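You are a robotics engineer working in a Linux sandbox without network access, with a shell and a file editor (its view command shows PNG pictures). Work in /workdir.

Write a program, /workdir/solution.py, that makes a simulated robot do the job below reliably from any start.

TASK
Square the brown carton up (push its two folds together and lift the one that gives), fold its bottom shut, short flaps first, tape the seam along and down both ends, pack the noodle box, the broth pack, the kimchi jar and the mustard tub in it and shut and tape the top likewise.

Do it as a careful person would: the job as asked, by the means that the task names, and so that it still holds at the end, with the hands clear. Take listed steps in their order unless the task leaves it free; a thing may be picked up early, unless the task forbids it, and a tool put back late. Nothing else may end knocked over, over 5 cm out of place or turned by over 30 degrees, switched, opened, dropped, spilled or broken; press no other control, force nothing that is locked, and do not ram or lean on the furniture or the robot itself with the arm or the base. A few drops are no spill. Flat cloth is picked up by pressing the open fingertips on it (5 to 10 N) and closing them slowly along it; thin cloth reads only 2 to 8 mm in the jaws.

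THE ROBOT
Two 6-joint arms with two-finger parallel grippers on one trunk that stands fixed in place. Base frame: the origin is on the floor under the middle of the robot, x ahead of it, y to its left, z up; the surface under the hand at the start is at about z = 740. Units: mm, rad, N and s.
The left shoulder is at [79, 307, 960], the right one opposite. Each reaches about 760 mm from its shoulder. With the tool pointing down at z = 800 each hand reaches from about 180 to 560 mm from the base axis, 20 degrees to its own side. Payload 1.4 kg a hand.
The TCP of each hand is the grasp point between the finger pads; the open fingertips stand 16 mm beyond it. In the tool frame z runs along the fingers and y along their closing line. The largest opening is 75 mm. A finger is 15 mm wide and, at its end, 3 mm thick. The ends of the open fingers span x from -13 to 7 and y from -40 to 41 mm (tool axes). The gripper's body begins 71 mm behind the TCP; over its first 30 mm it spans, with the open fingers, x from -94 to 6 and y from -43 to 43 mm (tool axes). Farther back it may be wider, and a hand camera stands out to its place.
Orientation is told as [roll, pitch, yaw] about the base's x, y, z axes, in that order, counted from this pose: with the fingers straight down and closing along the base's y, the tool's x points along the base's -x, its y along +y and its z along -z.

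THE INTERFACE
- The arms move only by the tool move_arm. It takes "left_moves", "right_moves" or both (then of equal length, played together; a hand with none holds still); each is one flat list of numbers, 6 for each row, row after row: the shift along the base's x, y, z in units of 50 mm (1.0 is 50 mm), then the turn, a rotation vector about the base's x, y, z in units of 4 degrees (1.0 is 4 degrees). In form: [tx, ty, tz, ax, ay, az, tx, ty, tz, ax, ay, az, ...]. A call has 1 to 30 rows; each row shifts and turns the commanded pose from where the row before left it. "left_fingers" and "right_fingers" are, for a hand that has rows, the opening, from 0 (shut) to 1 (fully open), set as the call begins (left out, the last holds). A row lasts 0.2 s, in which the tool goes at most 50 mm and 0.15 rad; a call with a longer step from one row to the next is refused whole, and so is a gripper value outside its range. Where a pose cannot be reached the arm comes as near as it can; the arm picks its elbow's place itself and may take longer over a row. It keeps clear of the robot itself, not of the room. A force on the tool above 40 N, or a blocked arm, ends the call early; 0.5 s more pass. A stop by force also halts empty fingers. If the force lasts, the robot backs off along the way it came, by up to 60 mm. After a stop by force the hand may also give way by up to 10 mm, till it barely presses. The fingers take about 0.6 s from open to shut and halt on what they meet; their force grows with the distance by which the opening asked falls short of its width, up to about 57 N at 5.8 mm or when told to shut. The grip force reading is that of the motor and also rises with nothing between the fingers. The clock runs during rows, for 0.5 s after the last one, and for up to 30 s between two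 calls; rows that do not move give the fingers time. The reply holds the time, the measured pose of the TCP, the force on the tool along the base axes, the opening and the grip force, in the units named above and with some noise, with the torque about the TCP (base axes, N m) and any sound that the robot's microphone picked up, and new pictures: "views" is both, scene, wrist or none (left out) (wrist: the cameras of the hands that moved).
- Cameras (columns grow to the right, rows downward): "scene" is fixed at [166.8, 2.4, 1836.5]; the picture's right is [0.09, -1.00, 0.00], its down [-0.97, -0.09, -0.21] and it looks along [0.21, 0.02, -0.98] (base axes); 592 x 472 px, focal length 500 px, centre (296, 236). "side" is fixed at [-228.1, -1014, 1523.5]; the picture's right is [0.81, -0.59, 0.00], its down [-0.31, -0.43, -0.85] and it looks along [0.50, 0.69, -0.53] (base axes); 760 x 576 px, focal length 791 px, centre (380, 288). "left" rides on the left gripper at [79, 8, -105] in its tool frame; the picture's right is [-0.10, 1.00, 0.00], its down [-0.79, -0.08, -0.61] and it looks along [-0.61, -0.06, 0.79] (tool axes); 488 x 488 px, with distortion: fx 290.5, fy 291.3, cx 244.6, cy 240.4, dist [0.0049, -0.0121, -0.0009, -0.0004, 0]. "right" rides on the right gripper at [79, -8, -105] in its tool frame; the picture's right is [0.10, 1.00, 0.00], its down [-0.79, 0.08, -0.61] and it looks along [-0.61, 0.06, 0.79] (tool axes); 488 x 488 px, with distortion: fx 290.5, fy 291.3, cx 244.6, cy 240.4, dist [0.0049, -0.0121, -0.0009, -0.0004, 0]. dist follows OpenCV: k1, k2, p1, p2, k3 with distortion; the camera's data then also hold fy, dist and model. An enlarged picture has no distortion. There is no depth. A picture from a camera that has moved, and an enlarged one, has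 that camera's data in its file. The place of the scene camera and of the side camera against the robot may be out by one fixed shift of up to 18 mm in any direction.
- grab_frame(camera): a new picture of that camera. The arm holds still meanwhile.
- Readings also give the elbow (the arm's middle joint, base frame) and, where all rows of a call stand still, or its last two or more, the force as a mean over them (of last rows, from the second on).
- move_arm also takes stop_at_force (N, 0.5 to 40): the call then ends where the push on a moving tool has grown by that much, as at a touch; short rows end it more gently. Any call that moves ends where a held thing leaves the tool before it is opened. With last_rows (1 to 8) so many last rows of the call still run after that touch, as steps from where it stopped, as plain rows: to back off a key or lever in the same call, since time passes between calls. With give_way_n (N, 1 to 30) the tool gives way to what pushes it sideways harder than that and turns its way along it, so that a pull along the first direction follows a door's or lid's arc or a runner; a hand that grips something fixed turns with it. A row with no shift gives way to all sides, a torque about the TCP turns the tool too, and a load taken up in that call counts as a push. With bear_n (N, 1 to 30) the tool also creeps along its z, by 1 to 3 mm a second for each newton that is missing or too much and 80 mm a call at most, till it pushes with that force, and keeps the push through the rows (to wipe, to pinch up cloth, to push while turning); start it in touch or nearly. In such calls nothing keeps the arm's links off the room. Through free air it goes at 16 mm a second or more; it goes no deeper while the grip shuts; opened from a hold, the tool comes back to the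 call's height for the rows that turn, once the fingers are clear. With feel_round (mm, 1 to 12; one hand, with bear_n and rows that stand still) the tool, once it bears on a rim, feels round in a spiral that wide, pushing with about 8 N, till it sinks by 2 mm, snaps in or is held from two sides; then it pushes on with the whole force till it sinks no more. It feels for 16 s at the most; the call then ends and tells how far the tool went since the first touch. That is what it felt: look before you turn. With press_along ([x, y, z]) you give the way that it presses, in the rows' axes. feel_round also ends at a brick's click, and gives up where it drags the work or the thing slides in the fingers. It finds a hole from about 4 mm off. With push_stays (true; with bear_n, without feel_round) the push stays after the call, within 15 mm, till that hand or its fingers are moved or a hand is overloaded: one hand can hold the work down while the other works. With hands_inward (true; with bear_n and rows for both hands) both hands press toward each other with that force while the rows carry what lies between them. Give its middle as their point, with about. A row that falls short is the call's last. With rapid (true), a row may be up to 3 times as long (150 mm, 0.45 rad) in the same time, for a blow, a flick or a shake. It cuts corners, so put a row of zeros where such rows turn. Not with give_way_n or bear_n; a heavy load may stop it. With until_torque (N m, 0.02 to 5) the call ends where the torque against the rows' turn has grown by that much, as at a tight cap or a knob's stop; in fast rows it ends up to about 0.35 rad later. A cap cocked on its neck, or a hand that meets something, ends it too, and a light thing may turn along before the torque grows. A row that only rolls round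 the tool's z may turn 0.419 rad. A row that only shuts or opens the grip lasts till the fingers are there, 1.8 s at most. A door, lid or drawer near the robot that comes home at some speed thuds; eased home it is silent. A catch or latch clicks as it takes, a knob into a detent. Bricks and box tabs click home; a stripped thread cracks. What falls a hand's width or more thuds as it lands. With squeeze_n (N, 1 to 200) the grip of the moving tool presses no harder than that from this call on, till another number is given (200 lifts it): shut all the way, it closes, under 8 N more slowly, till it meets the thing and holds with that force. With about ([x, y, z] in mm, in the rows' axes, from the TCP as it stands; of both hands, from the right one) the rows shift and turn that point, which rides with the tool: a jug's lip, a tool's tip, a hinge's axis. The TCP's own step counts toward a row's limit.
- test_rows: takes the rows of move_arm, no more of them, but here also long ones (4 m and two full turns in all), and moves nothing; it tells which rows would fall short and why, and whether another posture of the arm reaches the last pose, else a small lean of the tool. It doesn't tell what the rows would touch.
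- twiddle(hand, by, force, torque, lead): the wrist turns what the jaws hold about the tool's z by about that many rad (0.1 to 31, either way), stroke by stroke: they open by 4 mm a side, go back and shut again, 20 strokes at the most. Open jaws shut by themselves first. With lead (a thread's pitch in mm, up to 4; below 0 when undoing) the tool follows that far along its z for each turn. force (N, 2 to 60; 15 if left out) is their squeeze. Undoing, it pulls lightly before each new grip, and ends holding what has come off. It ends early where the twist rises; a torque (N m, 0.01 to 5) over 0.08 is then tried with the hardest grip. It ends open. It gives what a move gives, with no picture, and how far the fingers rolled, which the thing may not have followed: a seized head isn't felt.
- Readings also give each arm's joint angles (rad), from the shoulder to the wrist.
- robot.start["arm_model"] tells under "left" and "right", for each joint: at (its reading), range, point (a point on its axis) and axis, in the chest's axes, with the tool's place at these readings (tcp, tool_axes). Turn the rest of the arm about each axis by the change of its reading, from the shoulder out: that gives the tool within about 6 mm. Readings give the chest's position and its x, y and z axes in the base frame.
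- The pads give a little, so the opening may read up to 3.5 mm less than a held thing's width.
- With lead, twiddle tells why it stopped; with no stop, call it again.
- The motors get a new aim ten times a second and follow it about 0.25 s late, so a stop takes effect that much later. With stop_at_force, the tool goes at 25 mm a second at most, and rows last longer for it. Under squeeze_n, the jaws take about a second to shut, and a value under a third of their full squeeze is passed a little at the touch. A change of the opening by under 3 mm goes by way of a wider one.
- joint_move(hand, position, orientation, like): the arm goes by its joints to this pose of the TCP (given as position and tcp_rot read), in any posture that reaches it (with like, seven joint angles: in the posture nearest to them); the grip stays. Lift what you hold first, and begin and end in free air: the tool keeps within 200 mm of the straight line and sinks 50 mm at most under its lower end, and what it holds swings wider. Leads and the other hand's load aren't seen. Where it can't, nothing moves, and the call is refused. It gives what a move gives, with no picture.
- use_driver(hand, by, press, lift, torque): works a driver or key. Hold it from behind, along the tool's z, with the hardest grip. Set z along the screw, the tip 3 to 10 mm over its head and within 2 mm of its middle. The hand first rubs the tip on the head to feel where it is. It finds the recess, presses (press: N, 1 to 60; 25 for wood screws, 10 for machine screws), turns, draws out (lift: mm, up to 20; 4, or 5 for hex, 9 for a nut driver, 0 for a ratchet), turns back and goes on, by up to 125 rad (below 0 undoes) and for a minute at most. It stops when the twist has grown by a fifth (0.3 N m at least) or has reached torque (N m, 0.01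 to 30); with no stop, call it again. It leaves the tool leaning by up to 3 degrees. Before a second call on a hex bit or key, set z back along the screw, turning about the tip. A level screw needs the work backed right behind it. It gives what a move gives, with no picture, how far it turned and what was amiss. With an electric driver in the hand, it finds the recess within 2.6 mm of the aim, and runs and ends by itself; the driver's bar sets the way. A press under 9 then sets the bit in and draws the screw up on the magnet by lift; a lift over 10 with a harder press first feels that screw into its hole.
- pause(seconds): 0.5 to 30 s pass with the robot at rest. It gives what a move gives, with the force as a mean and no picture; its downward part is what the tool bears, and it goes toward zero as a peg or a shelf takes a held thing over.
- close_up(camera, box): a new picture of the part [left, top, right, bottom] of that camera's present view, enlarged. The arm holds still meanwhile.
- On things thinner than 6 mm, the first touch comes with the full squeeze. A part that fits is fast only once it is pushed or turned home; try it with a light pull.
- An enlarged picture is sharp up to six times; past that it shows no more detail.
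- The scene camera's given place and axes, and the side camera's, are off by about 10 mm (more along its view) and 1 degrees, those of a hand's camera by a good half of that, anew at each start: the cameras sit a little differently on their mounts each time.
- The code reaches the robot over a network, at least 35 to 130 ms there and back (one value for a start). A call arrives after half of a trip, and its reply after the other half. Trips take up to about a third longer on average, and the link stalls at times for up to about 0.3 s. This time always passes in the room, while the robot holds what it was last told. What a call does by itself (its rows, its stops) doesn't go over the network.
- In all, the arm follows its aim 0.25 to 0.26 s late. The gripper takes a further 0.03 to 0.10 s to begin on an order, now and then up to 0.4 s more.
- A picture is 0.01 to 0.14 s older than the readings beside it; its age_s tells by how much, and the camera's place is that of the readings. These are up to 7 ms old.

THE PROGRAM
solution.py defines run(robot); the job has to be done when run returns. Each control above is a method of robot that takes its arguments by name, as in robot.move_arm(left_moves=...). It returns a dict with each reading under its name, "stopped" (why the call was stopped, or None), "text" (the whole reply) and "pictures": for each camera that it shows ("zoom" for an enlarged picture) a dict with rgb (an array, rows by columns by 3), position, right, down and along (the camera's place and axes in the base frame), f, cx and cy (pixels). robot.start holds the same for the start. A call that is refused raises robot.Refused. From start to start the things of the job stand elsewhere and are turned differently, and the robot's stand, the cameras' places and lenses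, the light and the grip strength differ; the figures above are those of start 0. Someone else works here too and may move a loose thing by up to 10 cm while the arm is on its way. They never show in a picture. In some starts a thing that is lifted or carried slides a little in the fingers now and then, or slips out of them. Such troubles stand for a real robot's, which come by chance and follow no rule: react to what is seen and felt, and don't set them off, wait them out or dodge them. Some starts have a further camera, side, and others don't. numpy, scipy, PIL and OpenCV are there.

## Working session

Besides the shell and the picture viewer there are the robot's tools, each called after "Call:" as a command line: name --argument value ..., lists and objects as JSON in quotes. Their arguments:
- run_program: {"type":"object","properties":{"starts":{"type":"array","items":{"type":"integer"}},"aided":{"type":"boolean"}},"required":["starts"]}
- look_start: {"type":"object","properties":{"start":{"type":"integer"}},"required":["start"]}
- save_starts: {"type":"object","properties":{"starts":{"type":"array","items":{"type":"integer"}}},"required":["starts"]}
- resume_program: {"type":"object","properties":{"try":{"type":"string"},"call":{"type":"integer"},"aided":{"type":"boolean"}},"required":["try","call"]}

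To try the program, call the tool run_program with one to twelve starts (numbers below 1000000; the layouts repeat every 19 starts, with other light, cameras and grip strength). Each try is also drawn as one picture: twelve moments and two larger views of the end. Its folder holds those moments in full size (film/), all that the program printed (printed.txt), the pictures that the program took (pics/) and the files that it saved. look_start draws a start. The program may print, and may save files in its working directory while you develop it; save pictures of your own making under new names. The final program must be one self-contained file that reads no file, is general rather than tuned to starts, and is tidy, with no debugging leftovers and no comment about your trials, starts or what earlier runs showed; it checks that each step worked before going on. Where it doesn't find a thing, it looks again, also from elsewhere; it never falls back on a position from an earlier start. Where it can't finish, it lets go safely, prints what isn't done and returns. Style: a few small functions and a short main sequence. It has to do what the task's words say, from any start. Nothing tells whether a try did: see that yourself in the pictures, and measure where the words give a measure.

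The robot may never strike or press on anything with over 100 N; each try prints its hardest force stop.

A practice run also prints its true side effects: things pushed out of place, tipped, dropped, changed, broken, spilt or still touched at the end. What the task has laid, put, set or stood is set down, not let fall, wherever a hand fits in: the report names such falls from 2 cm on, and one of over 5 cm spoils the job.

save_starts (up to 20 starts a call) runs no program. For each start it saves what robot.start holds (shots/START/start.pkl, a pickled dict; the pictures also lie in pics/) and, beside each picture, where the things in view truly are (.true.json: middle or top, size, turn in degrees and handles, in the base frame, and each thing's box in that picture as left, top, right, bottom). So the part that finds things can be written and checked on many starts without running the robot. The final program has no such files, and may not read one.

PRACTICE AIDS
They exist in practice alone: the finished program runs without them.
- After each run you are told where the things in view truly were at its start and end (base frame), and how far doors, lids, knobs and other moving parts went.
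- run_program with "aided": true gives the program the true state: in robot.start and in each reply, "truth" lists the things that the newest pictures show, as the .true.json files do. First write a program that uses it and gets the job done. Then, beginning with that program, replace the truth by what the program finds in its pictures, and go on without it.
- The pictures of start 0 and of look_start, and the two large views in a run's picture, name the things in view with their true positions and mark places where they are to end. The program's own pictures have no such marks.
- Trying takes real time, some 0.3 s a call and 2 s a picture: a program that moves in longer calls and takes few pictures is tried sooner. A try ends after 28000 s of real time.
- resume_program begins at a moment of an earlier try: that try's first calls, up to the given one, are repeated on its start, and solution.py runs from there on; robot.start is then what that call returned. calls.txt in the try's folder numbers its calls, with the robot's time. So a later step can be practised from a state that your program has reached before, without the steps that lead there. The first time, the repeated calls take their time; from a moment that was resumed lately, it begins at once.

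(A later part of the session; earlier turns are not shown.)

```bash
cd /workdir && wc -l src/*.py && cat src/kin.py && cat src/motion.py
```

```text
  238 src/carton.py
  171 src/dev.py
  203 src/goods.py
  183 src/kin.py
   68 src/main.py
  192 src/motion.py
  180 src/scene.py
  202 src/tape.py
  151 src/vision.py
 1588 total
"""Square up, fold, tape, pack and shut a carton with two arms.

Millimetres, newtons and degrees in the robot's base frame; joint angles are in radians.
"""
import re
from itertools import product

import cv2
import numpy as np
from scipy.ndimage import binary_fill_holes, distance_transform_edt, uniform_filter1d
from scipy.optimize import least_squares
from scipy.spatial.transform import Rotation

TABLE = 740.0
X, Y, Z = np.eye(3)
ZERO = np.zeros(3)
DOWN, DOWNWARD = np.diag([-1.0, 1.0, -1.0]), [0, 0, -1]
RAD = np.pi / 180


class Failed(Exception):
    """A step of the job did not work."""


def check(condition, complaint):
    if not condition:
        raise Failed(complaint)


# ---------------------------------------------------------------- geometry

def vec(*a):
    return np.array(a, float)


def norm(v):
    return np.linalg.norm(v)


def unit(v):
    return np.asarray(v, float) / norm(v)


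def sin(deg):
    return np.sin(deg * RAD)


def cos(deg):
    return np.cos(deg * RAD)


def azimuth_of(v):
    return np.arctan2(v[1], v[0]) / RAD


def turn(axis, deg):
    return cv2.Rodrigues(unit(axis) * deg * RAD)[0]


def rotvec(R):
    return Rotation.from_matrix(R).as_rotvec()


def aim(z, x):
    """Tool axes with the fingers along z and the camera's side toward x."""
    z = unit(z)
    x = unit(x - np.dot(x, z) * z)
    return np.column_stack([x, np.cross(z, x), z])


def slant(toward, by, ahead=X, then=0):
    """Straight down, leaned toward one level direction and then about it toward another."""
    return sin(by) * toward + cos(by) * (sin(then) * ahead - cos(then) * Z)


def block(length, width, height, at=ZERO):
    return np.array(list(product((-length / 2, length / 2), (-width / 2, width / 2), (0, height)))) + at


def drum(width, height, at=ZERO):
    return np.array([(width / 2 * cos(a), width / 2 * sin(a), z) for a in range(0, 360, 15) for z in (0, height)]) + at


class Frame:
    """Where something stands: a point under its middle and the azimuth of its length."""

    def __init__(self, x, y, azimuth=0.0, z=TABLE):
        self.origin, self.azimuth = vec(x, y, z), azimuth
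        self.axes = turn(Z, azimuth)
        self.along, self.across = self.axes[:, 0], self.axes[:, 1]

    def at(self, a=0, b=0, z=0):
        return self.origin + self.axes @ vec(a, b, z)

    def world(self, points):
        return self.origin + points @ self.axes.T

    def local(self, points):
        return (points - self.origin) @ self.axes

    def moved(self, a=0, b=0, z=0, by=0):
        x, y, z = self.at(a, b, z)
        return Frame(x, y, self.azimuth + by, z)

    def facing(self, azimuth, period=180):
        """The same, counted the way round that is nearest to an azimuth."""
        return self.moved(by=period * round((azimuth - self.azimuth) / period))

    def toward(self, other, share):
        return self.moved(*share * self.local(other.origin), by=share * (other.azimuth - self.azimuth))

    def distance(self, other):
        return norm((other.origin - self.origin)[:2])


class Zone:
    """An upright block of space, with its corners rounded by a margin."""

    def __init__(self, frame, length, width, height=500, margin=0):
        self.frame, self.half, self.height, self.margin = frame, vec(length, width) / 2, height, margin

    def gap(self, points):
        local = self.frame.local(points)
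        beside = np.linalg.norm(np.maximum(abs(local[:, :2]) - self.half, 0), axis=1) - self.margin
        return np.hypot(np.maximum(beside, 0), np.maximum(local[:, 2] - self.height, 0)).min()


# ---------------------------------------------------------------- the arms

SHOULDER = {'left': vec(60, 300, 960), 'right': vec(60, -300, 960)}
LINKS = [(Z, 20 * X), (Y, 264 * Z), (Y, 252.2 * Z), (Y, 73.9 * Z), (X, ZERO), (Z, vec(44, 0, 166.3))]
LIMITS = np.array([[-2.5, 2.5], [-1.536, 2.06], [0.21, 2.814], [-1.296, 1.776], [-1.536, 1.536], [-2.06, 2.06]])
STIFFNESS = vec(400, 400, 400, 13, 10.5, 10) * 1000
TCP, TIP = ZERO, vec(-3, 0, 16)
OPENING = 75.0


def chain(side, q):
    """Axis and place of each joint, and the tool's pose, at these joint angles."""
    p, R, hinges = SHOULDER[side], np.eye(3), []
    for (axis, link), angle in zip(LINKS, q):
        hinges.append((R @ axis, p))
        R = R @ turn(axis, angle / RAD)
        p = p + R @ link
    return hinges, (p, R)


def joints(side, p, R):
    """The six joint angles for a tool pose, elbow up; the arm is stretched where the pose is too far."""
    upper, fore, wrist = (link[2] for _, link in LINKS[1:4])
    w = p - R @ LINKS[5][1] - SHOULDER[side]
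    L = turn(Z, -azimuth_of(w)) @ R
    pitch = np.arctan2(L[0, 2], L[2, 2]) % (2 * np.pi)
    r = np.hypot(w[0], w[1]) - LINKS[0][1][0] - wrist * np.sin(pitch)
    h = w[2] - wrist * np.cos(pitch)
    bend = np.arccos(np.clip((r * r + h * h - upper ** 2 - fore ** 2) / (2 * upper * fore), -1, 1))
    lift = np.arctan2(r, h) - np.arctan2(fore * np.sin(bend), upper + fore * np.cos(bend))
    across = vec(np.cos(pitch), 0, -np.sin(pitch))
    roll = np.arctan2(-across @ L[:, 1], across @ L[:, 0])
    return vec(azimuth_of(w) * RAD, lift, bend, pitch - lift - bend, -np.arcsin(L[1, 2]), roll)


def slack(side, p, R):
    """How far (rad) the tightest joint is from its end at this pose; below 0: out of reach."""
    q = joints(side, p, R)
    return min((q - LIMITS[:, 0]).min(), (LIMITS[:, 1] - q).min())


def posture(side, P, R, point=TIP, bend=np.zeros(6), margin=0.05):
    """Joint angles that bring a point of the tool to P and leave room for a bend, with axes as near to R as they can be."""
    low, high = LIMITS[:, 0] + margin - np.minimum(bend, 0), LIMITS[:, 1] - margin - np.maximum(bend, 0)
    q = joints(side, P - R @ point, R)

    def miss(q):
        p, Q = chain(side, q)[1]
        return np.r_[p + Q @ point - P, 30 * rotvec(Q @ R.T)]

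    return q if np.all((low <= q) & (q <= high)) else least_squares(miss, np.clip(q, low, high), bounds=(low, high), ftol=1e-3).x


def nearest(side, p, R):
    """A pose, or where it is out of reach one near it that is not."""
    return (p, R) if slack(side, p, R) > 0.02 else chain(side, posture(side, p + R @ TIP, R, margin=0.02))[1]


class Hand:
    """One arm. Its joints are springs, so it is aimed past where it is to be by what its loads bend it.

    An aim is a pair of the TCP's position and axes; p and R are the last one given.
    """

    def __init__(self, rig, side):
        self.rig, self.side, self.sign = rig, side, 1 if side == 'left' else -1
        self.weight, self.centre, self.mount = 0.0, TCP, ZERO
        self.holds = self.source = None
        self.rest = chain(side, vec(self.sign * 1.1, -0.25, 1.65, 1.35, 0, 0))[1]
        self.sync()

    def read(self, name):
        return np.array(self.rig.last[self.side + '_' + name], float)

    @property
    def axes(self):
        return Rotation.from_euler('xyz', self.read('tcp_rot')).as_matrix() @ DOWN

    @property
    def width(self):
        return float(self.read('grip_width'))

    def where(self, point=TIP):
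        return self.read('position') + self.axes @ point

    def outward(self, P):
        return unit((P - SHOULDER[self.side]) * (1, 1, 0))

    def reaches(self, P, R, point=TIP):
        return slack(self.side, P - R @ point, R) > 0.06

    def leaned(self, P, R, point=TIP):
        """Axes R, leaned outward as far as it takes to reach P with them."""
        choices = (turn(np.cross(self.outward(P), Z), lean) @ R for lean in range(0, 60, 3))
        return next((Q for Q in choices if self.reaches(P, Q, point)), R)

    def pose(self, P, R, push=ZERO, point=TIP):
        """The aim that brings a point of the tool to P, with axes R, while it pushes there with this force."""
        bend = np.zeros(6)
        for _ in range(2):
            q = posture(self.side, P, R, point, bend)
            hinges, (p, Q) = chain(self.side, q)
            forces = [(P, push), (p + Q @ self.centre, self.weight * Z)]
            bend = vec(*[sum(axis @ np.cross(at - place, f) for at, f in forces) for axis, place in hinges]) / STIFFNESS
        return chain(self.side, q + bend)[1]

    def line(self, A, B, R, point=TIP):
        """The aims on the straight way from A to B."""
        return [self.pose(P, self.leaned(P, R, point), point=point) for P in np.linspace(A, B, 2 + int(norm(B - A) / 40))]

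    def swing(self, goal, start=None):
        """The aims on the way to a goal when each joint turns evenly."""
        a, b = joints(self.side, *(start or (self.p, self.R))), joints(self.side, *goal)
        steps = 1 + int(abs(b - a).max() / 0.25)
        return [chain(self.side, a + (b - a) * k / steps)[1] for k in range(1, steps)] + [goal]

    def rise(self, height, point=TIP):
        """The aims straight up to a height."""
        here = self.where(point)
        return self.line(here, vec(*here[:2], height), self.axes, point)[1:] if here[2] < height - 5 else [(self.p, self.R)]

    def route(self, P, R, height, point=TIP):
        """The aims up to a height, across and down to P."""
        up, down = self.rise(height, point), self.line(vec(*P[:2], max(height, P[2])), P, R, point)
        return up + self.swing(down[0], up[-1]) + down[1:]

    def sync(self):
        """Work the aim out from the readings; right only where the tool touches nothing."""
        self.p, self.R = self.pose(self.where(TCP), self.axes, point=TCP)

    def go(self, *aims, jaws=None, **options):
        return self.rig.play({self: list(aims)}, {self: jaws}, **options)

    def shift(self, d, **options):
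        return self.go((self.p + d, self.R), **options)

    def leave(self, d, **options):
        """Go by d into free air."""
        self.shift(d, **options)
        self.sync()

    def settle(self, P, R, point=TIP):
        """Bring a point of the free tool closely to P."""
        self.go(self.pose(P, R, point=point), speed=80)
        self.sync()
        self.go(self.pose(P, R, point=point), speed=60)

    def touch(self, d, force):
        """Feel along d; True where the tool seemed to meet something."""
        return not self.shift(d, speed=15, stop_at_force=force)

    def lower(self, drop, force, **options):
        """Creep down till the tool presses with a force, which it must within a drop; gives where its tip then is."""
        heights = [self.where()[2]]
        while len(heights) < 2 or heights[-2] - heights[-1] > force:
            check(heights[0] - heights[-1] < drop, 'the %s hand met nothing under it' % self.side)
            self.grip(None, 9, bear_n=force, press_along=DOWNWARD, **options)
            heights.append(self.where()[2])
        self.sync()
        return self.where()

    def bear(self, P, R, push, point=TIP, tries=6):
        """From P on, go the way of a push until something takes it; gives where the point then is."""
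        way = unit(push)
        for _ in range(tries):
            p, Q = self.pose(P, R, push, point)
            self.go((p, Q), speed=50)
            free, F = self.pose(P, R, point=point)
            gone, give = (self.where(point) - P) @ way, (p + Q @ point - free - F @ point) @ way
            if gone < 0.35 * give:
                return self.where(point)
            P = P + gone * way
        raise Failed('the %s hand did not meet the carton' % self.side)

    def grip(self, jaws, rows=4, **options):
        self.go(*[(self.p, self.R)] * rows, jaws=jaws, **options)


class Rig:
    """Both arms, and what the robot has heard."""

    def __init__(self, robot):
        self.robot, self.last, self.heard = robot, robot.start, []
        self.hands = self.left, self.right = Hand(self, 'left'), Hand(self, 'right')

    def play(self, paths, jaws=None, speed=220.0, spin=38.0, **options):
        """Take the hands through their aims together (mm/s, degrees/s). False where a touch ended it."""
        tracks, call = self.tracks(paths, speed, spin), dict(options)
        for hand, track in tracks.items():
            call[hand.side + '_moves'] = [float(v) for (p0, R0), (p1, R1) in zip(track, track[1:31])
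                                          for v in np.r_[(p1 - p0) / 50, rotvec(R1 @ R0.T) / (4 * RAD)]]
            if jaws and jaws.get(hand) is not None:
                call[hand.side + '_fingers'] = min(jaws[hand] / OPENING, 1.0)
        self.last = self.robot.move_arm(**call)
        self.heard += ' '.join(line for line in self.last['text'].split('\n') if 'heard' in line).replace(',', ' ').split()
        if self.last['stopped']:
            for hand in tracks:
                hand.sync()
            check('stop_at_force' in options, self.last['stopped'])
            return False
        short = {m[1]: (int(m[2]), float(m[3])) for m in re.finditer(r'(\w+) hand out of reach.*?row (\d+).*?short by ([\d.]+) mm', self.last['text'])}
        row = min([30, len(track) - 1] + [row for row, _ in short.values()])
        for hand, track in tracks.items():
            (p0, R0), (p1, R1) = track[row - 1:row + 1]
            back = min(short.get(hand.side, (0, 0))[1] / max(norm(p1 - p0), 1), 1)
            hand.p, hand.R = p1 + back * (p0 - p1), cv2.Rodrigues(back * rotvec(R0 @ R1.T))[0] @ R1
        ended = row == len(track) - 1
        check(all(miss < (6 if ended else 60) for _, miss in short.values()), 'a pose was out of reach')
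        return ended or self.play({hand: track[row + 1:] for hand, track in tracks.items()}, jaws, speed * 1.01, spin * 1.01, **options)

    @staticmethod
    def tracks(paths, speed, spin):
        """The aims of each hand, row by row."""
        tracks = {hand: [(hand.p, hand.R)] for hand in paths}
        for k in range(max(map(len, paths.values()))):
            legs = {hand: (tracks[hand][-1], nearest(hand.side, *path[min(k, len(path) - 1)])) for hand, path in paths.items()}
            seconds = max(max(norm(p1 - p0) / speed, norm(rotvec(R1 @ R0.T)) / (spin * RAD)) for (p0, R0), (p1, R1) in legs.values())
            shares = np.linspace(0, 1, 1 + max(1, int(np.ceil(seconds / 0.2))))[1:]
            for hand, ((p0, R0), (p1, R1)) in legs.items():
                w = rotvec(R1 @ R0.T)
                tracks[hand] += [nearest(hand.side, p0 + (p1 - p0) * t, cv2.Rodrigues(w * t)[0] @ R0) for t in shares]
        return tracks

    def both(self, aim_of, *steps, **options):
        """Take both hands through the aims that a function gives for each hand and step."""
        self.play({hand: [aim_of(hand, *step) for step in steps] for hand in self.hands}, **options)

    def gather(self, aim_of, step, left, right):
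        """Swing both hands to such an aim, with their jaws open this wide."""
        self.play({hand: hand.swing(aim_of(hand, *step)) for hand in self.hands}, {self.left: left, self.right: right})

    def squeeze(self, aim_of, first, steps, force, speed):
        """Press the fingertips toward each other at a first step, and keep up that force through the others."""
        self.both(aim_of, (*first, 24, 0))
        self.both(aim_of, (*first, 0, 0), (*first, 0, force), speed=40)
        self.both(aim_of, *[(*step, 0, force) for step in [first] * 8 + steps], speed=speed, bear_n=force, hands_inward=True)
        self.both(aim_of, (*steps[-1], 0, 0), (*steps[-1], 30, 0), speed=50)
        for hand in self.hands:
            hand.sync()

    def park(self, *hands):
        """Swing hands, or else both, to their sides, out of the scene camera's view of the table."""
        away = {hand: hand.swing(hand.rest) for hand in hands or self.hands if norm(hand.p - hand.rest[0]) > 5}
        if away:
            self.play(away)

    def picture(self, camera):
        return self.robot.grab_frame(camera=camera)['pictures'][camera]
```

```bash
cd /workdir && cat src/carton.py
```

```text
# ---------------------------------------------------------------- making the carton

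def choose_station(scene, gun):
    """Where the carton is to stand: between the table's edge and the leaflet, clear of the gun, and within both arms' reach."""
    def x_of(line):
        return line.origin[0] + (line.origin[1] + 150) * line.along[1]

    x = max(x_of(scene.edge) + 125, np.clip(x_of(scene.leaflet) - 150, 370, 400))
    reach = SHOULDER['left'][1] - np.sqrt(580 ** 2 - (x - SHOULDER['left'][0]) ** 2)
    scene.station = Frame(x, max(reach, scene.carton.origin[1] - 20, gun.origin[1] + 290), 90)


def drag(rig, flat, goal):
    """Slide the flat carton to a goal, with a fingertip of each hand pressing on it."""
    spots = {hand: vec(125 * hand.sign, np.clip((flat.at(125 * hand.sign)[0] - 340) / -flat.across[0], -105, 0), 9)
             for hand in rig.hands}
    heights = {}

    def on_card(hand, share, lift, press=0, pull=0):
        P, ahead = (flat.toward(goal, k).world(spots[hand]) for k in (share, share + 0.1))
        way, P = unit(ahead - P), vec(*P[:2], heights.get(hand, P[2]) + lift)
        R = hand.leaned(P, aim(slant(hand.outward(P), 15 * (hand.sign > 0)), -hand.outward(P)))
        return hand.pose(P, R, pull * way - press * Z)

    rig.gather(on_card, (0, 130), 0, 0)
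    rig.both(on_card, (0, 18))
    for hand in rig.hands:
        heights[hand] = hand.lower(30, 3)[2] + 1
        hand.leave(12 * Z)
    rig.both(on_card, (0, 0), (0, 0, 6), *[(k / 6, 0, 6, 3.5) for k in range(7)], (1, 0, 6), speed=60)
    rig.both(on_card, (1, 15), (1, 130))


def lay_ready(scene, gun):
    """Make room round the flat carton and lay it straight before the station."""
    flat, station = scene.find_carton(FLAT, scene.carton), scene.station
    goal = Frame(station.origin[0], max(flat.origin[1], station.origin[1] - 110, gun.origin[1] + 325), 90)
    goal = flat if flat.distance(goal) < 25 and abs(flat.azimuth - 90) < 6 else goal
    swept = [Zone(flat.toward(goal, k / 3), *FLAT.size[:2], margin=15) for k in range(4)]
    fold = goal.moved(FLAT.size[0] / 2)
    clear(scene, swept + [Zone(fold.moved(b=-25), 150, 190), Zone(fold.moved(-sidestep(scene, goal)), 210, 290), turning_zone(scene)])
    for _ in range(3):
        flat = scene.find_carton(FLAT, scene.carton)
        if flat.distance(goal) < 28 and abs(flat.azimuth - goal.azimuth) < 7:
            return flat
        drag(scene.rig, flat, goal)
        scene.carton = goal
    raise Failed('the flat carton would not slide into place')


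def sidestep(scene, flat):
    """How far the carton is pulled to the right while it opens."""
    return np.clip(flat.origin[1] + SHORT / 2 - scene.station.origin[1], 0, 90)


def opening(hand, fold, R, side, deg, squeeze, down=0, ahead=0):
    """The aim that holds the carton's right fold, which lay at fold, opened by an angle."""
    P = fold + SHORT * ((cos(2) - cos(deg)) * side + (sin(deg) - sin(2)) * Z)
    diagonal = unit((LONG + SHORT * cos(deg)) * side - SHORT * sin(deg) * Z)
    return hand.pose(P, R, squeeze * diagonal - down * Z + ahead * side)


def pry(hand, post, table, R, side):
    """Push the right fold toward the post and lift it till it gives; gives where it lay.
    Pushed too low, the carton rises shut; too high, the finger slips over the fold."""
    def advance(*angles, speed=40):
        hand.go(*[opening(hand, fold, R, side, deg, np.interp(deg, (20, 40), (22, 7))) for deg in angles], speed=speed)
        return (hand.where() - fold) @ side

    height, step, last = 9.0, 2.2, 0
    for _ in range(6):
        hand.settle(table + height * Z, R)
        while (post - hand.where()) @ side > 392:
            hand.touch(((post - hand.where()) @ side - 345) * side, 3)
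        fold = hand.where()
        held = (post - fold) @ side > 355 and advance(2) < 32 and advance(4, 7, 12, 20, speed=20) < 50
        if held and advance(25, 30, 35, 40, 45) > 46:
            return fold
        table = table + ((post - table) @ side - 402) * side
        if held:
            advance(35, 25, 15, 8, 2)
        else:
            hand.go(hand.pose(hand.where() + 20 * Z, R), hand.pose(table + 45 * Z, R), speed=100)
        way = 1 if held else -1
        step /= 2 if way == -last else 1
        height, last = height + way * step, way
    raise Failed('neither fold would give')


def square_up(scene, gun):
    """The left hand stands as a post at one fold; the right one pushes the other fold against it and lifts it."""
    flat, rig = lay_ready(scene, gun), scene.rig
    left, right, side = rig.left, rig.right, flat.along
    axes = {hand: aim(-0.3 * flat.across - 0.38 * hand.sign * side - 0.85 * Z, flat.across) for hand in rig.hands}

    def beside(hand, height):
        return hand.pose(flat.at(hand.sign * (FLAT.size[0] / 2 + 17), 0, height), axes[hand])

    def opened(*how):
        return opening(right, fold, axes[right], side, *how)

    rig.gather(beside, [150], 4, 0)
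    rig.both(beside, [24])
    table = right.lower(40, 5)
    right.leave(20 * Z)
    left.lower(40, 5)
    post = left.lower(15, 15, push_stays=True)
    check(max(table[2], post[2]) < TABLE + 14, 'the fingers did not meet the table')
    fold = pry(right, post, table, axes[right], side)
    right.go(*[opened(deg, 7) for deg in range(50, 71, 5)], speed=60)
    left.leave(20 * Z)
    step = -sidestep(scene, flat) * side
    rig.play({hand: [(hand.p + step, hand.R)] for hand in rig.hands}, speed=60)
    fold = fold + step
    right.go(*[opened(deg, 5, (deg - 70) * 0.4) for deg in range(75, 91, 5)], speed=60)
    left.leave(25 * side + 40 * Z)
    left.shift(100 * side + 120 * Z)
    right.go(*[opened(deg, 0, np.interp(deg, (90, 140), (8, 4)), np.interp(deg, (90, 140), (2.5, 0))) for deg in range(95, 146, 5)], speed=60)
    rig.robot.pause(seconds=8)
    right.go(*[opened(deg, 0, np.interp(deg, (90, 135), (0, 5))) for deg in range(140, 89, -5)], speed=60)
    right.leave(60 * Z - 30 * side)
    scene.find_carton(TUBE, Frame(*(fold + (SHORT + LONG / 2) * side)[:2], flat.azimuth), FLAT)


def stand_up(scene):
    """Pinch the lying carton's upper bottom flap and stand the carton on its far end, at the station."""
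    clear(scene, [turning_zone(scene)])
    hand, tube, half = scene.rig.left, scene.carton, WALL / 2 + FLAP
    first, last = tube.origin + half * X, scene.station.origin - OUTER_SHORT / 2 * X

    def axes(pitch):
        ahead = turn(Y, pitch) @ X
        return aim(ahead - Y, ahead + Y)

    def tipped(share, body, pitch, lift):
        hinge = first + share * (last - first) + turn(Y, body) @ vec(-UPTURNED, 0, 155) + lift * Z
        return hand.pose(hinge - 52 * turn(Y, pitch) @ X + 45 * Y, axes(pitch), point=TCP)

    P, back = tube.at(45, half, 155) + turn(Y, 45) @ vec(20, 0, 26), -60 * axes(45)[:, 2]
    hand.go(*hand.route(P + back, axes(45), P[2] + 70, TCP), jaws=OPENING)
    hand.go(hand.pose(P, axes(45), point=TCP), speed=100)
    hand.go(tipped(0, 8, 45, 0), jaws=0, speed=70, squeeze_n=200)
    hand.go(tipped(0.36, 20, 45, 8), tipped(0.7, 35, 48, 20), tipped(1, 55, 68, 20), speed=120)
    hand.go(tipped(1, 60, 72, 0), tipped(1, 70, 78, -1), tipped(1, 80, 81, -1), tipped(1, 90, 84, 0), speed=70)
    hand.grip(38)
    hand.leave(-70 * hand.R[:, 2])
    scene.find_carton(carton(OUTER_LONG, OUTER_SHORT, UPTURNED + FLAP), scene.station, TUBE)


def fold_short_flaps(rig, top):
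    """Each hand bends a short flap far past level and holds it there, so that it springs back to about level."""
    def on_flap(hand, deg, r=56):
        out = hand.sign * top.along
        normal = cos(deg) * out + sin(deg) * Z
        P = top.at(hand.sign * (LONG / 2 - r * sin(deg)), 0, r * cos(deg) - CARD) + 8 * normal
        z = slant(-out, np.interp(deg, (0, 90, 135, 160), (42, 40, 30, 18)), -top.across, np.interp(deg, (-25, 40), (12, 3)))
        return hand.pose(P, aim(z, out), -np.interp(deg, (-5, 15), (0, 3)) * normal)

    rig.gather(on_flap, (-30, 115), 49, 49)
    rig.both(on_flap, (-30, 62), *[[deg] for deg in (0, 20, 40, 65, 90, 110, 130, 145, 156)], speed=80)
    rig.robot.pause(seconds=8)
    depth = max(top.local(hand.where())[2] for hand in rig.hands)
    rig.both(on_flap, [145], [130], [110], [90], [45], (10, 110), (-20, 130), speed=120)
    check(depth < -35, 'a short flap would not go in')


def fold_long_flaps(rig, top):
    """Each hand bends a long flap down to level, so that both stay leaning in."""
    def on_flap(hand, inward, height, force=0, away=0):
        out, deg = -hand.sign * top.across, azimuth_of((height, max(inward + 7, 0)))
        P = top.at(z=height) + (SHORT / 2 - inward) * out + away * (top.along if hand.sign > 0 else Z / 3)
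        if hand.sign > 0:
            z = slant(-top.along, np.interp(deg, (0, 90), (64, 50)), out, np.interp(deg, (0, 60), (3, -10)))
        else:
            z = slant(-out, np.interp(deg, (0, 60), (38, 50)))
        return hand.pose(P, aim(z, top.across), -force * (cos(deg) * out + sin(deg) * Z))

    rig.gather(on_flap, (-35, 70, 0, 150), 0, OPENING)
    rig.both(on_flap, (-30, 56), speed=150)
    rig.both(on_flap, (-7, 56), (0, 56, 3), (15, 55, 6), (42, 50, 6), (48, 30, 6), (46, 8, 7), speed=60)
    rig.robot.pause(seconds=3)
    height = max(top.local(hand.where())[2] for hand in rig.hands)
    rig.both(on_flap, (40, 30, 2), (25, 55), (5, 100), (0, 100, 0, 100), speed=100)
    check(height < 22, 'a long flap would not go down')


def fold(scene, height):
    """Fold in the flaps that stand up from this height, the short ones first."""
    top = scene.carton.moved(z=height)
    fold_short_flaps(scene.rig, top)
    top = scene.find_carton(folded(height, 0, 0), scene.carton).moved(z=height)
    fold_long_flaps(scene.rig, top)
    scene.find_carton(folded(height, 49, 49), scene.carton, folded(height, 0, 49), folded(height, 49, 0), folded(height, 0, 0))


def swivel(scene, height, azimuth, force):
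    """Squeeze the carton's ends between the fingertips and turn it on the table, onto the station."""
    clear(scene, [turning_zone(scene)])
    rig, start, goal = scene.rig, scene.carton, scene.station.moved(by=azimuth - 90)

    def at_end(hand, share, gap, push=0, z=-25):
        box = start.toward(goal, share)
        lean, ahead = (31, 15) if hand.sign > 0 else np.array([25, 22]) + (box.azimuth - 90) / 55 * vec(-7.5, 30)
        fingers = slant(-hand.sign * box.along, lean, -box.across, ahead)
        R = turn(fingers, 25 * (hand.sign > 0)) @ aim(fingers, box.across)
        return hand.pose(box.at(hand.sign * (116 + gap), 0, height + z), R, -hand.sign * push * box.along)

    rig.gather(at_end, (0, 45, 0, 90), 0, 0)
    rig.both(at_end, (0, 24))
    rig.both(at_end, (0, 0), (0, 0, force), speed=40)
    rig.both(at_end, *[(k / 6, 0, force) for k in range(1, 7)], speed=90)
    rig.both(at_end, (1, 0), (1, 20), speed=50)
    rig.both(at_end, (1, 45, 0, 90))
    box = scene.find_carton(scene.shape, goal)
    check(box.distance(goal) < 25 and abs(box.azimuth - azimuth) < 10, 'the carton did not turn')


def turn_over(scene):
    """Lift the carton by two fingertips off its middle, so that it swings over, and set it down on its bottom."""
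    rig, box, station = scene.rig, scene.carton, scene.station

    def pivot(hand, share, across, z, pitch, gap=0, push=5):
        place = box.toward(station, share)
        ahead = cos(pitch) * -place.across - sin(pitch) * Z
        fingers = cos(36) * ahead - hand.sign * sin(36) * place.along
        R = turn(fingers, -25 * hand.sign) @ aim(fingers, np.cross(place.along, ahead))
        return hand.pose(place.at(hand.sign * (116 + gap), across, z), R, -hand.sign * push * place.along)

    rig.gather(pivot, (0, 25, 250, 55, 45, 0), 0, 0)
    rig.both(pivot, (0, 25, 92, 55, 24, 0))
    rig.both(pivot, (0, 25, 92, 55, 0, 0), (0, 25, 92, 55), speed=40)
    rig.both(pivot, (0, 15, 125, 62), (0.3, 10, 145, 75), (1, 50, 168, 100), (1, 75, 165, 100), (1, 75, 150, 100),
             (1, 40, 145, 100), (1, 5, 128, 100), (1, -28, 102, 100), speed=70)
    rig.both(pivot, (1, -28, 102, 100, 0, 0), (1, -28, 108, 100, 25, 0), speed=50)
    rig.both(pivot, (1, -28, 250, 75, 50, 0))
    scene.find_carton(carton(OUTER_LONG, OUTER_SHORT, UPRIGHT + FLAP), station)
```

```bash
cd /workdir && cat src/scene.py
```

```text
LONG, SHORT, WALL, FLAP, CARD = 220.0, 150.0, 112.0, 75.0, 3.5
OUTER_LONG, OUTER_SHORT = LONG + 2 * CARD, SHORT + 2 * CARD
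UPRIGHT, UPTURNED = WALL + CARD, WALL + FLAP


def sheared(parts, way, angles):
    """One state of the carton: its shapes when it is out of square by these angles."""
    return [Shape([part + np.outer(part @ way, X) * np.tan(deg * RAD) for part in parts], 180, 'brown', 0.8, 'brown', 'not brown')
            for deg in angles]


def lying(height):
    """The carton on its side; height: from its far end to the hinges of the flaps at its near end."""
    return sheared([block(OUTER_LONG, height + FLAP, OUTER_SHORT)], -Z, (-3, 1, 5, 10))


def standing(height):
    return sheared([block(OUTER_LONG, OUTER_SHORT, height)], Y, (-3, 0, 3, 6, 9, 13))


def folded(height, *angles):
    """The carton with its short flaps in and its far and near long flap bent in by these angles."""
    flaps = [np.array([(a, side * (OUTER_SHORT / 2 - r * sin(deg)), height + r * cos(deg))
                       for a in (-OUTER_LONG / 2, OUTER_LONG / 2) for r in (0, FLAP)]) for side, deg in zip((-1, 1), angles)]
    return sheared([block(OUTER_LONG, OUTER_SHORT, height), *flaps], Y, (-3, 2, 7))


def finger(side, width):
    """The end of a finger, in the tool's frame."""
    ends = ((5, 17, 2.5), (-7, 17, 2.5), (5, -10, 7.5), (-31, -10, 7.5), (5, -24, 12.5), (-44, -24, 12.5))
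    return np.array([(x, side * (width / 2 + y), z) for x, z, thick in ends for y in (0, thick)])


FLAT, = sheared([block(365, 261, 9)], Z, [0])
GROCERIES = {'noodle box': Shape([block(150, 48, 34)], 180, 'pale', 0.6),
             'broth pack': Shape([block(56, 40, 64)], 180, 'blue', 0.5),
             'kimchi jar': Shape([drum(54, 60)], 1, 'red', 0.15),
             'mustard tub': Shape([drum(46, 40)], 1, 'yellow', 0.15)}
GUN = Shape([block(129, 21, 26, vec(7.5, 0, 16)), drum(72, 1, vec(130, 26, 54))], 360, 'red', 0.7, 'red', 'not red')
DROOP = vec(9, -8, 0)  # how far the tips of level hands hang back from their readings
PLATFORM = Zone(Frame(10, 0), 300, 860, 120)
MAP = np.stack(np.broadcast_arrays(np.arange(0, 900, 5.0)[:, None], np.arange(-750, 650, 5.0), TABLE), -1)


def fingertip_offset(view, poses):
    """How far from these poses of the shut hands a picture shows their fingertips."""
    tips = np.vstack([finger(-1, 0), finger(1, 0)])
    points, normals = view.outline([p + tips @ R.T for p, R in poses])

    def contrast(offset):
        pixels, step = view.project(points + offset)[:, None], 2 * normals[:, None]
        return np.mean(view.sample('grey', pixels - step) * view.sample('not grey', pixels + step))

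    rough = max((vec(x, y, 0) for x, y in product(range(-48, 49, 3), repeat=2)), key=contrast)
    fits = [view.fit([tips], p + rough, R, vec(15, 15, 0.01, 0.01, 0.01, 3), 12, 'grey', 'not grey') for p, R in poses]
    offsets = [seen - p for (seen, _, support), (p, _) in zip(fits, poses) if support > 0.4]
    check(offsets, 'the fingertips are not in sight')
    return np.mean(offsets, 0)


class Scene:
    """What the cameras have shown: the groceries still on the table, the carton, and where there is bare table."""

    def __init__(self, rig):
        self.rig, self.shift, self.view = rig, ZERO, None
        self.things = dict.fromkeys(GROCERIES)
        self.carton, self.state, self.shape = Frame(400, -200, 90), [FLAT], FLAT
        self.bare = np.zeros(MAP.shape[:2], bool)
        self.leaflet = self.edge = self.station = self.decoys = self.room = None

    def look(self):
        """A new picture from the scene camera, with the arms out of the way."""
        self.rig.park()
        self.view = View(self.rig.picture('scene'), self.shift)
        if self.decoys is not None:
            self.view.ignore(self.decoys)

    def close_view(self, hand):
        """A picture from a hand's camera, which is placed by where it shows the open fingers."""
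        view, p = View(self.rig.picture(hand.side)), hand.where(TCP)
        fingers = [finger(side, hand.width) - 8 * Z for side in (-1, 1)]
        seen, _, support = view.fit(fingers, p - hand.axes @ hand.mount, hand.axes, vec(12, 12, 12, 0.01, 0.01, 0.01), 14, 'dark', 'light')
        if support > 0.48:
            hand.mount = (p - seen) @ hand.axes
        view.origin = view.origin + hand.axes @ hand.mount
        return view

    def search(self, hand, shape, places):
        """Look for a thing from above each of these places with a hand's camera."""
        for place in places:
            out = hand.outward(place.origin)
            P = SHOULDER[hand.side] + out * min((place.origin - SHOULDER[hand.side]) @ out - 40, 380)
            hand.go(*hand.route(P, aim(place.origin - P, -out), P[2]), jaws=OPENING)
            found = self.close_view(hand).find(shape, place, 200, 25, 3)
            if found:
                return Frame(*found.origin[:2], found.azimuth)
        return None

    def match_carton(self, state):
        """How badly the scene picture fits the carton in a state; and the shape and place that fit best."""
        def fitted(shape, guess):
            guess = guess.facing(self.carton.azimuth, 180 if shape is FLAT else 90)
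            found, _ = self.view.match(shape, guess, 1, 0.01)
            return self.view.misfit(shape, found), shape, Frame(*found.origin[:2], found.azimuth)

        fits = [fitted(state[0], self.carton)]
        if fits[0][0] > 3:
            fits += [fitted(state[0], guess) for guess, _ in self.view.guesses(state[0], self.carton.origin, 200)]
        place = min(fits, key=lambda fit: fit[0])[2]
        return min((fitted(shape, place) for shape in state), key=lambda fit: fit[0])

    def find_carton(self, likely=None, *others):
        """Look for the carton in its last state, or in a likely one unless another fits clearly better."""
        states = [likely or self.state, *others]
        for _ in range(2):
            self.look()
            fits = [self.match_carton(state) for state in states]
            best = int(np.argmin([fit[0] + 0.5 * (k > 0) for k, fit in enumerate(fits)]))
            if fits[best][0] < 7:
                self.state, (_, self.shape, self.carton) = states[best], fits[best]
                self.find_groceries()
                return self.carton
        raise Failed('the carton is not in any shape that it should have')

    def find_groceries(self):
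        """Note where the scene picture shows groceries and bare table; a hidden thing keeps its last place."""
        self.bare |= self.view.sample('table', self.view.project(MAP)) > 0.5
        for name, last in self.things.items():
            found = self.view.find(GROCERIES[name], last or Frame(430, 130), 150 if last else 330)
            if found and (name != 'noodle box' or self.leaflet.local(found.origin)[0] < 60):
                self.things[name] = Frame(*found.origin[:2], found.azimuth)
                self.mark_bare(GROCERIES[name], self.things[name])
        self.room = 5 * distance_transform_edt(self.bare)

    def mark_bare(self, shape, place):
        self.bare |= np.all(abs(place.local(MAP))[..., :2] < shape.size[:2] / 2 + 6, -1)

    def room_at(self, points):
        """How far these points are from the table's edge and from things that are no part of the job."""
        cells = np.round((points - MAP[0, 0])[:, :2] / 5).astype(int)
        return self.room[tuple(np.clip(cells, 0, np.array(self.bare.shape) - 1).T)].min()

    def place_camera(self):
        """Correct the scene camera's height by the flat carton's size, and its place by where it shows the fingertips."""
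        self.look()
        flat = self.view.find(FLAT, self.carton, 300, depth=40)
        check(flat, 'the flat carton is not in sight')
        self.shift = self.shift + (TABLE - flat.origin[2]) * Z

        def profile(hand, height):
            P = vec(max(flat.origin[0], 380), flat.origin[1] + 25 + 75 * hand.sign, height)
            out = hand.outward(P)
            return hand.pose(P, aim(slant(out, 68), hand.sign * np.cross(Z, out)))

        self.rig.gather(profile, [940], 0, 0)
        self.rig.both(profile, [860])
        view = View(self.rig.picture('scene'), self.shift)
        poses = [(hand.where(TCP), hand.axes) for hand in self.rig.hands]
        self.rig.both(profile, [940])
        self.shift = self.shift - fingertip_offset(view, poses) - DROOP

    def find_decoys(self):
        """Note what else than the flat carton looks brown."""
        brown = np.maximum(self.view.masks['brown'], self.view.masks['tape'])
        corners = self.view.project(self.carton.world(block(*FLAT.size + (20, 20, 0))))
        cv2.fillConvexPoly(brown, cv2.convexHull(corners.astype(np.int32)), 0)
        self.decoys = cv2.dilate(cv2.morphologyEx(brown, cv2.MORPH_OPEN, np.ones((2, 2))), np.ones((5, 5))) > 0

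    def find_limits(self):
        """Find the foot of the leaflet behind the flat carton, and the table's near edge."""
        x, y, _ = self.carton.origin
        pixels, xs, ys = self.view.project(MAP), MAP[:, 0, 0], MAP[0, :, 1]
        table = self.view.sample('table', pixels)
        ended = (uniform_filter1d(table + self.view.sample('brown', pixels), 3, axis=0) < 0.3) & (xs > x + 100)[:, None]
        right, left = (np.median(xs[ended.argmax(0)][abs(ys - y - side) < 60]) - 5 for side in (-100, 50))
        self.leaflet = Frame((left + right) / 2, y - 25, np.clip(azimuth_of((150, right - left)), -9, 9))
        beside = (table > 0.5) & (abs(ys - y) < 400)
        self.edge = self.leaflet.moved(np.percentile(self.leaflet.local(MAP[beside])[:, 0], 0.5))
```

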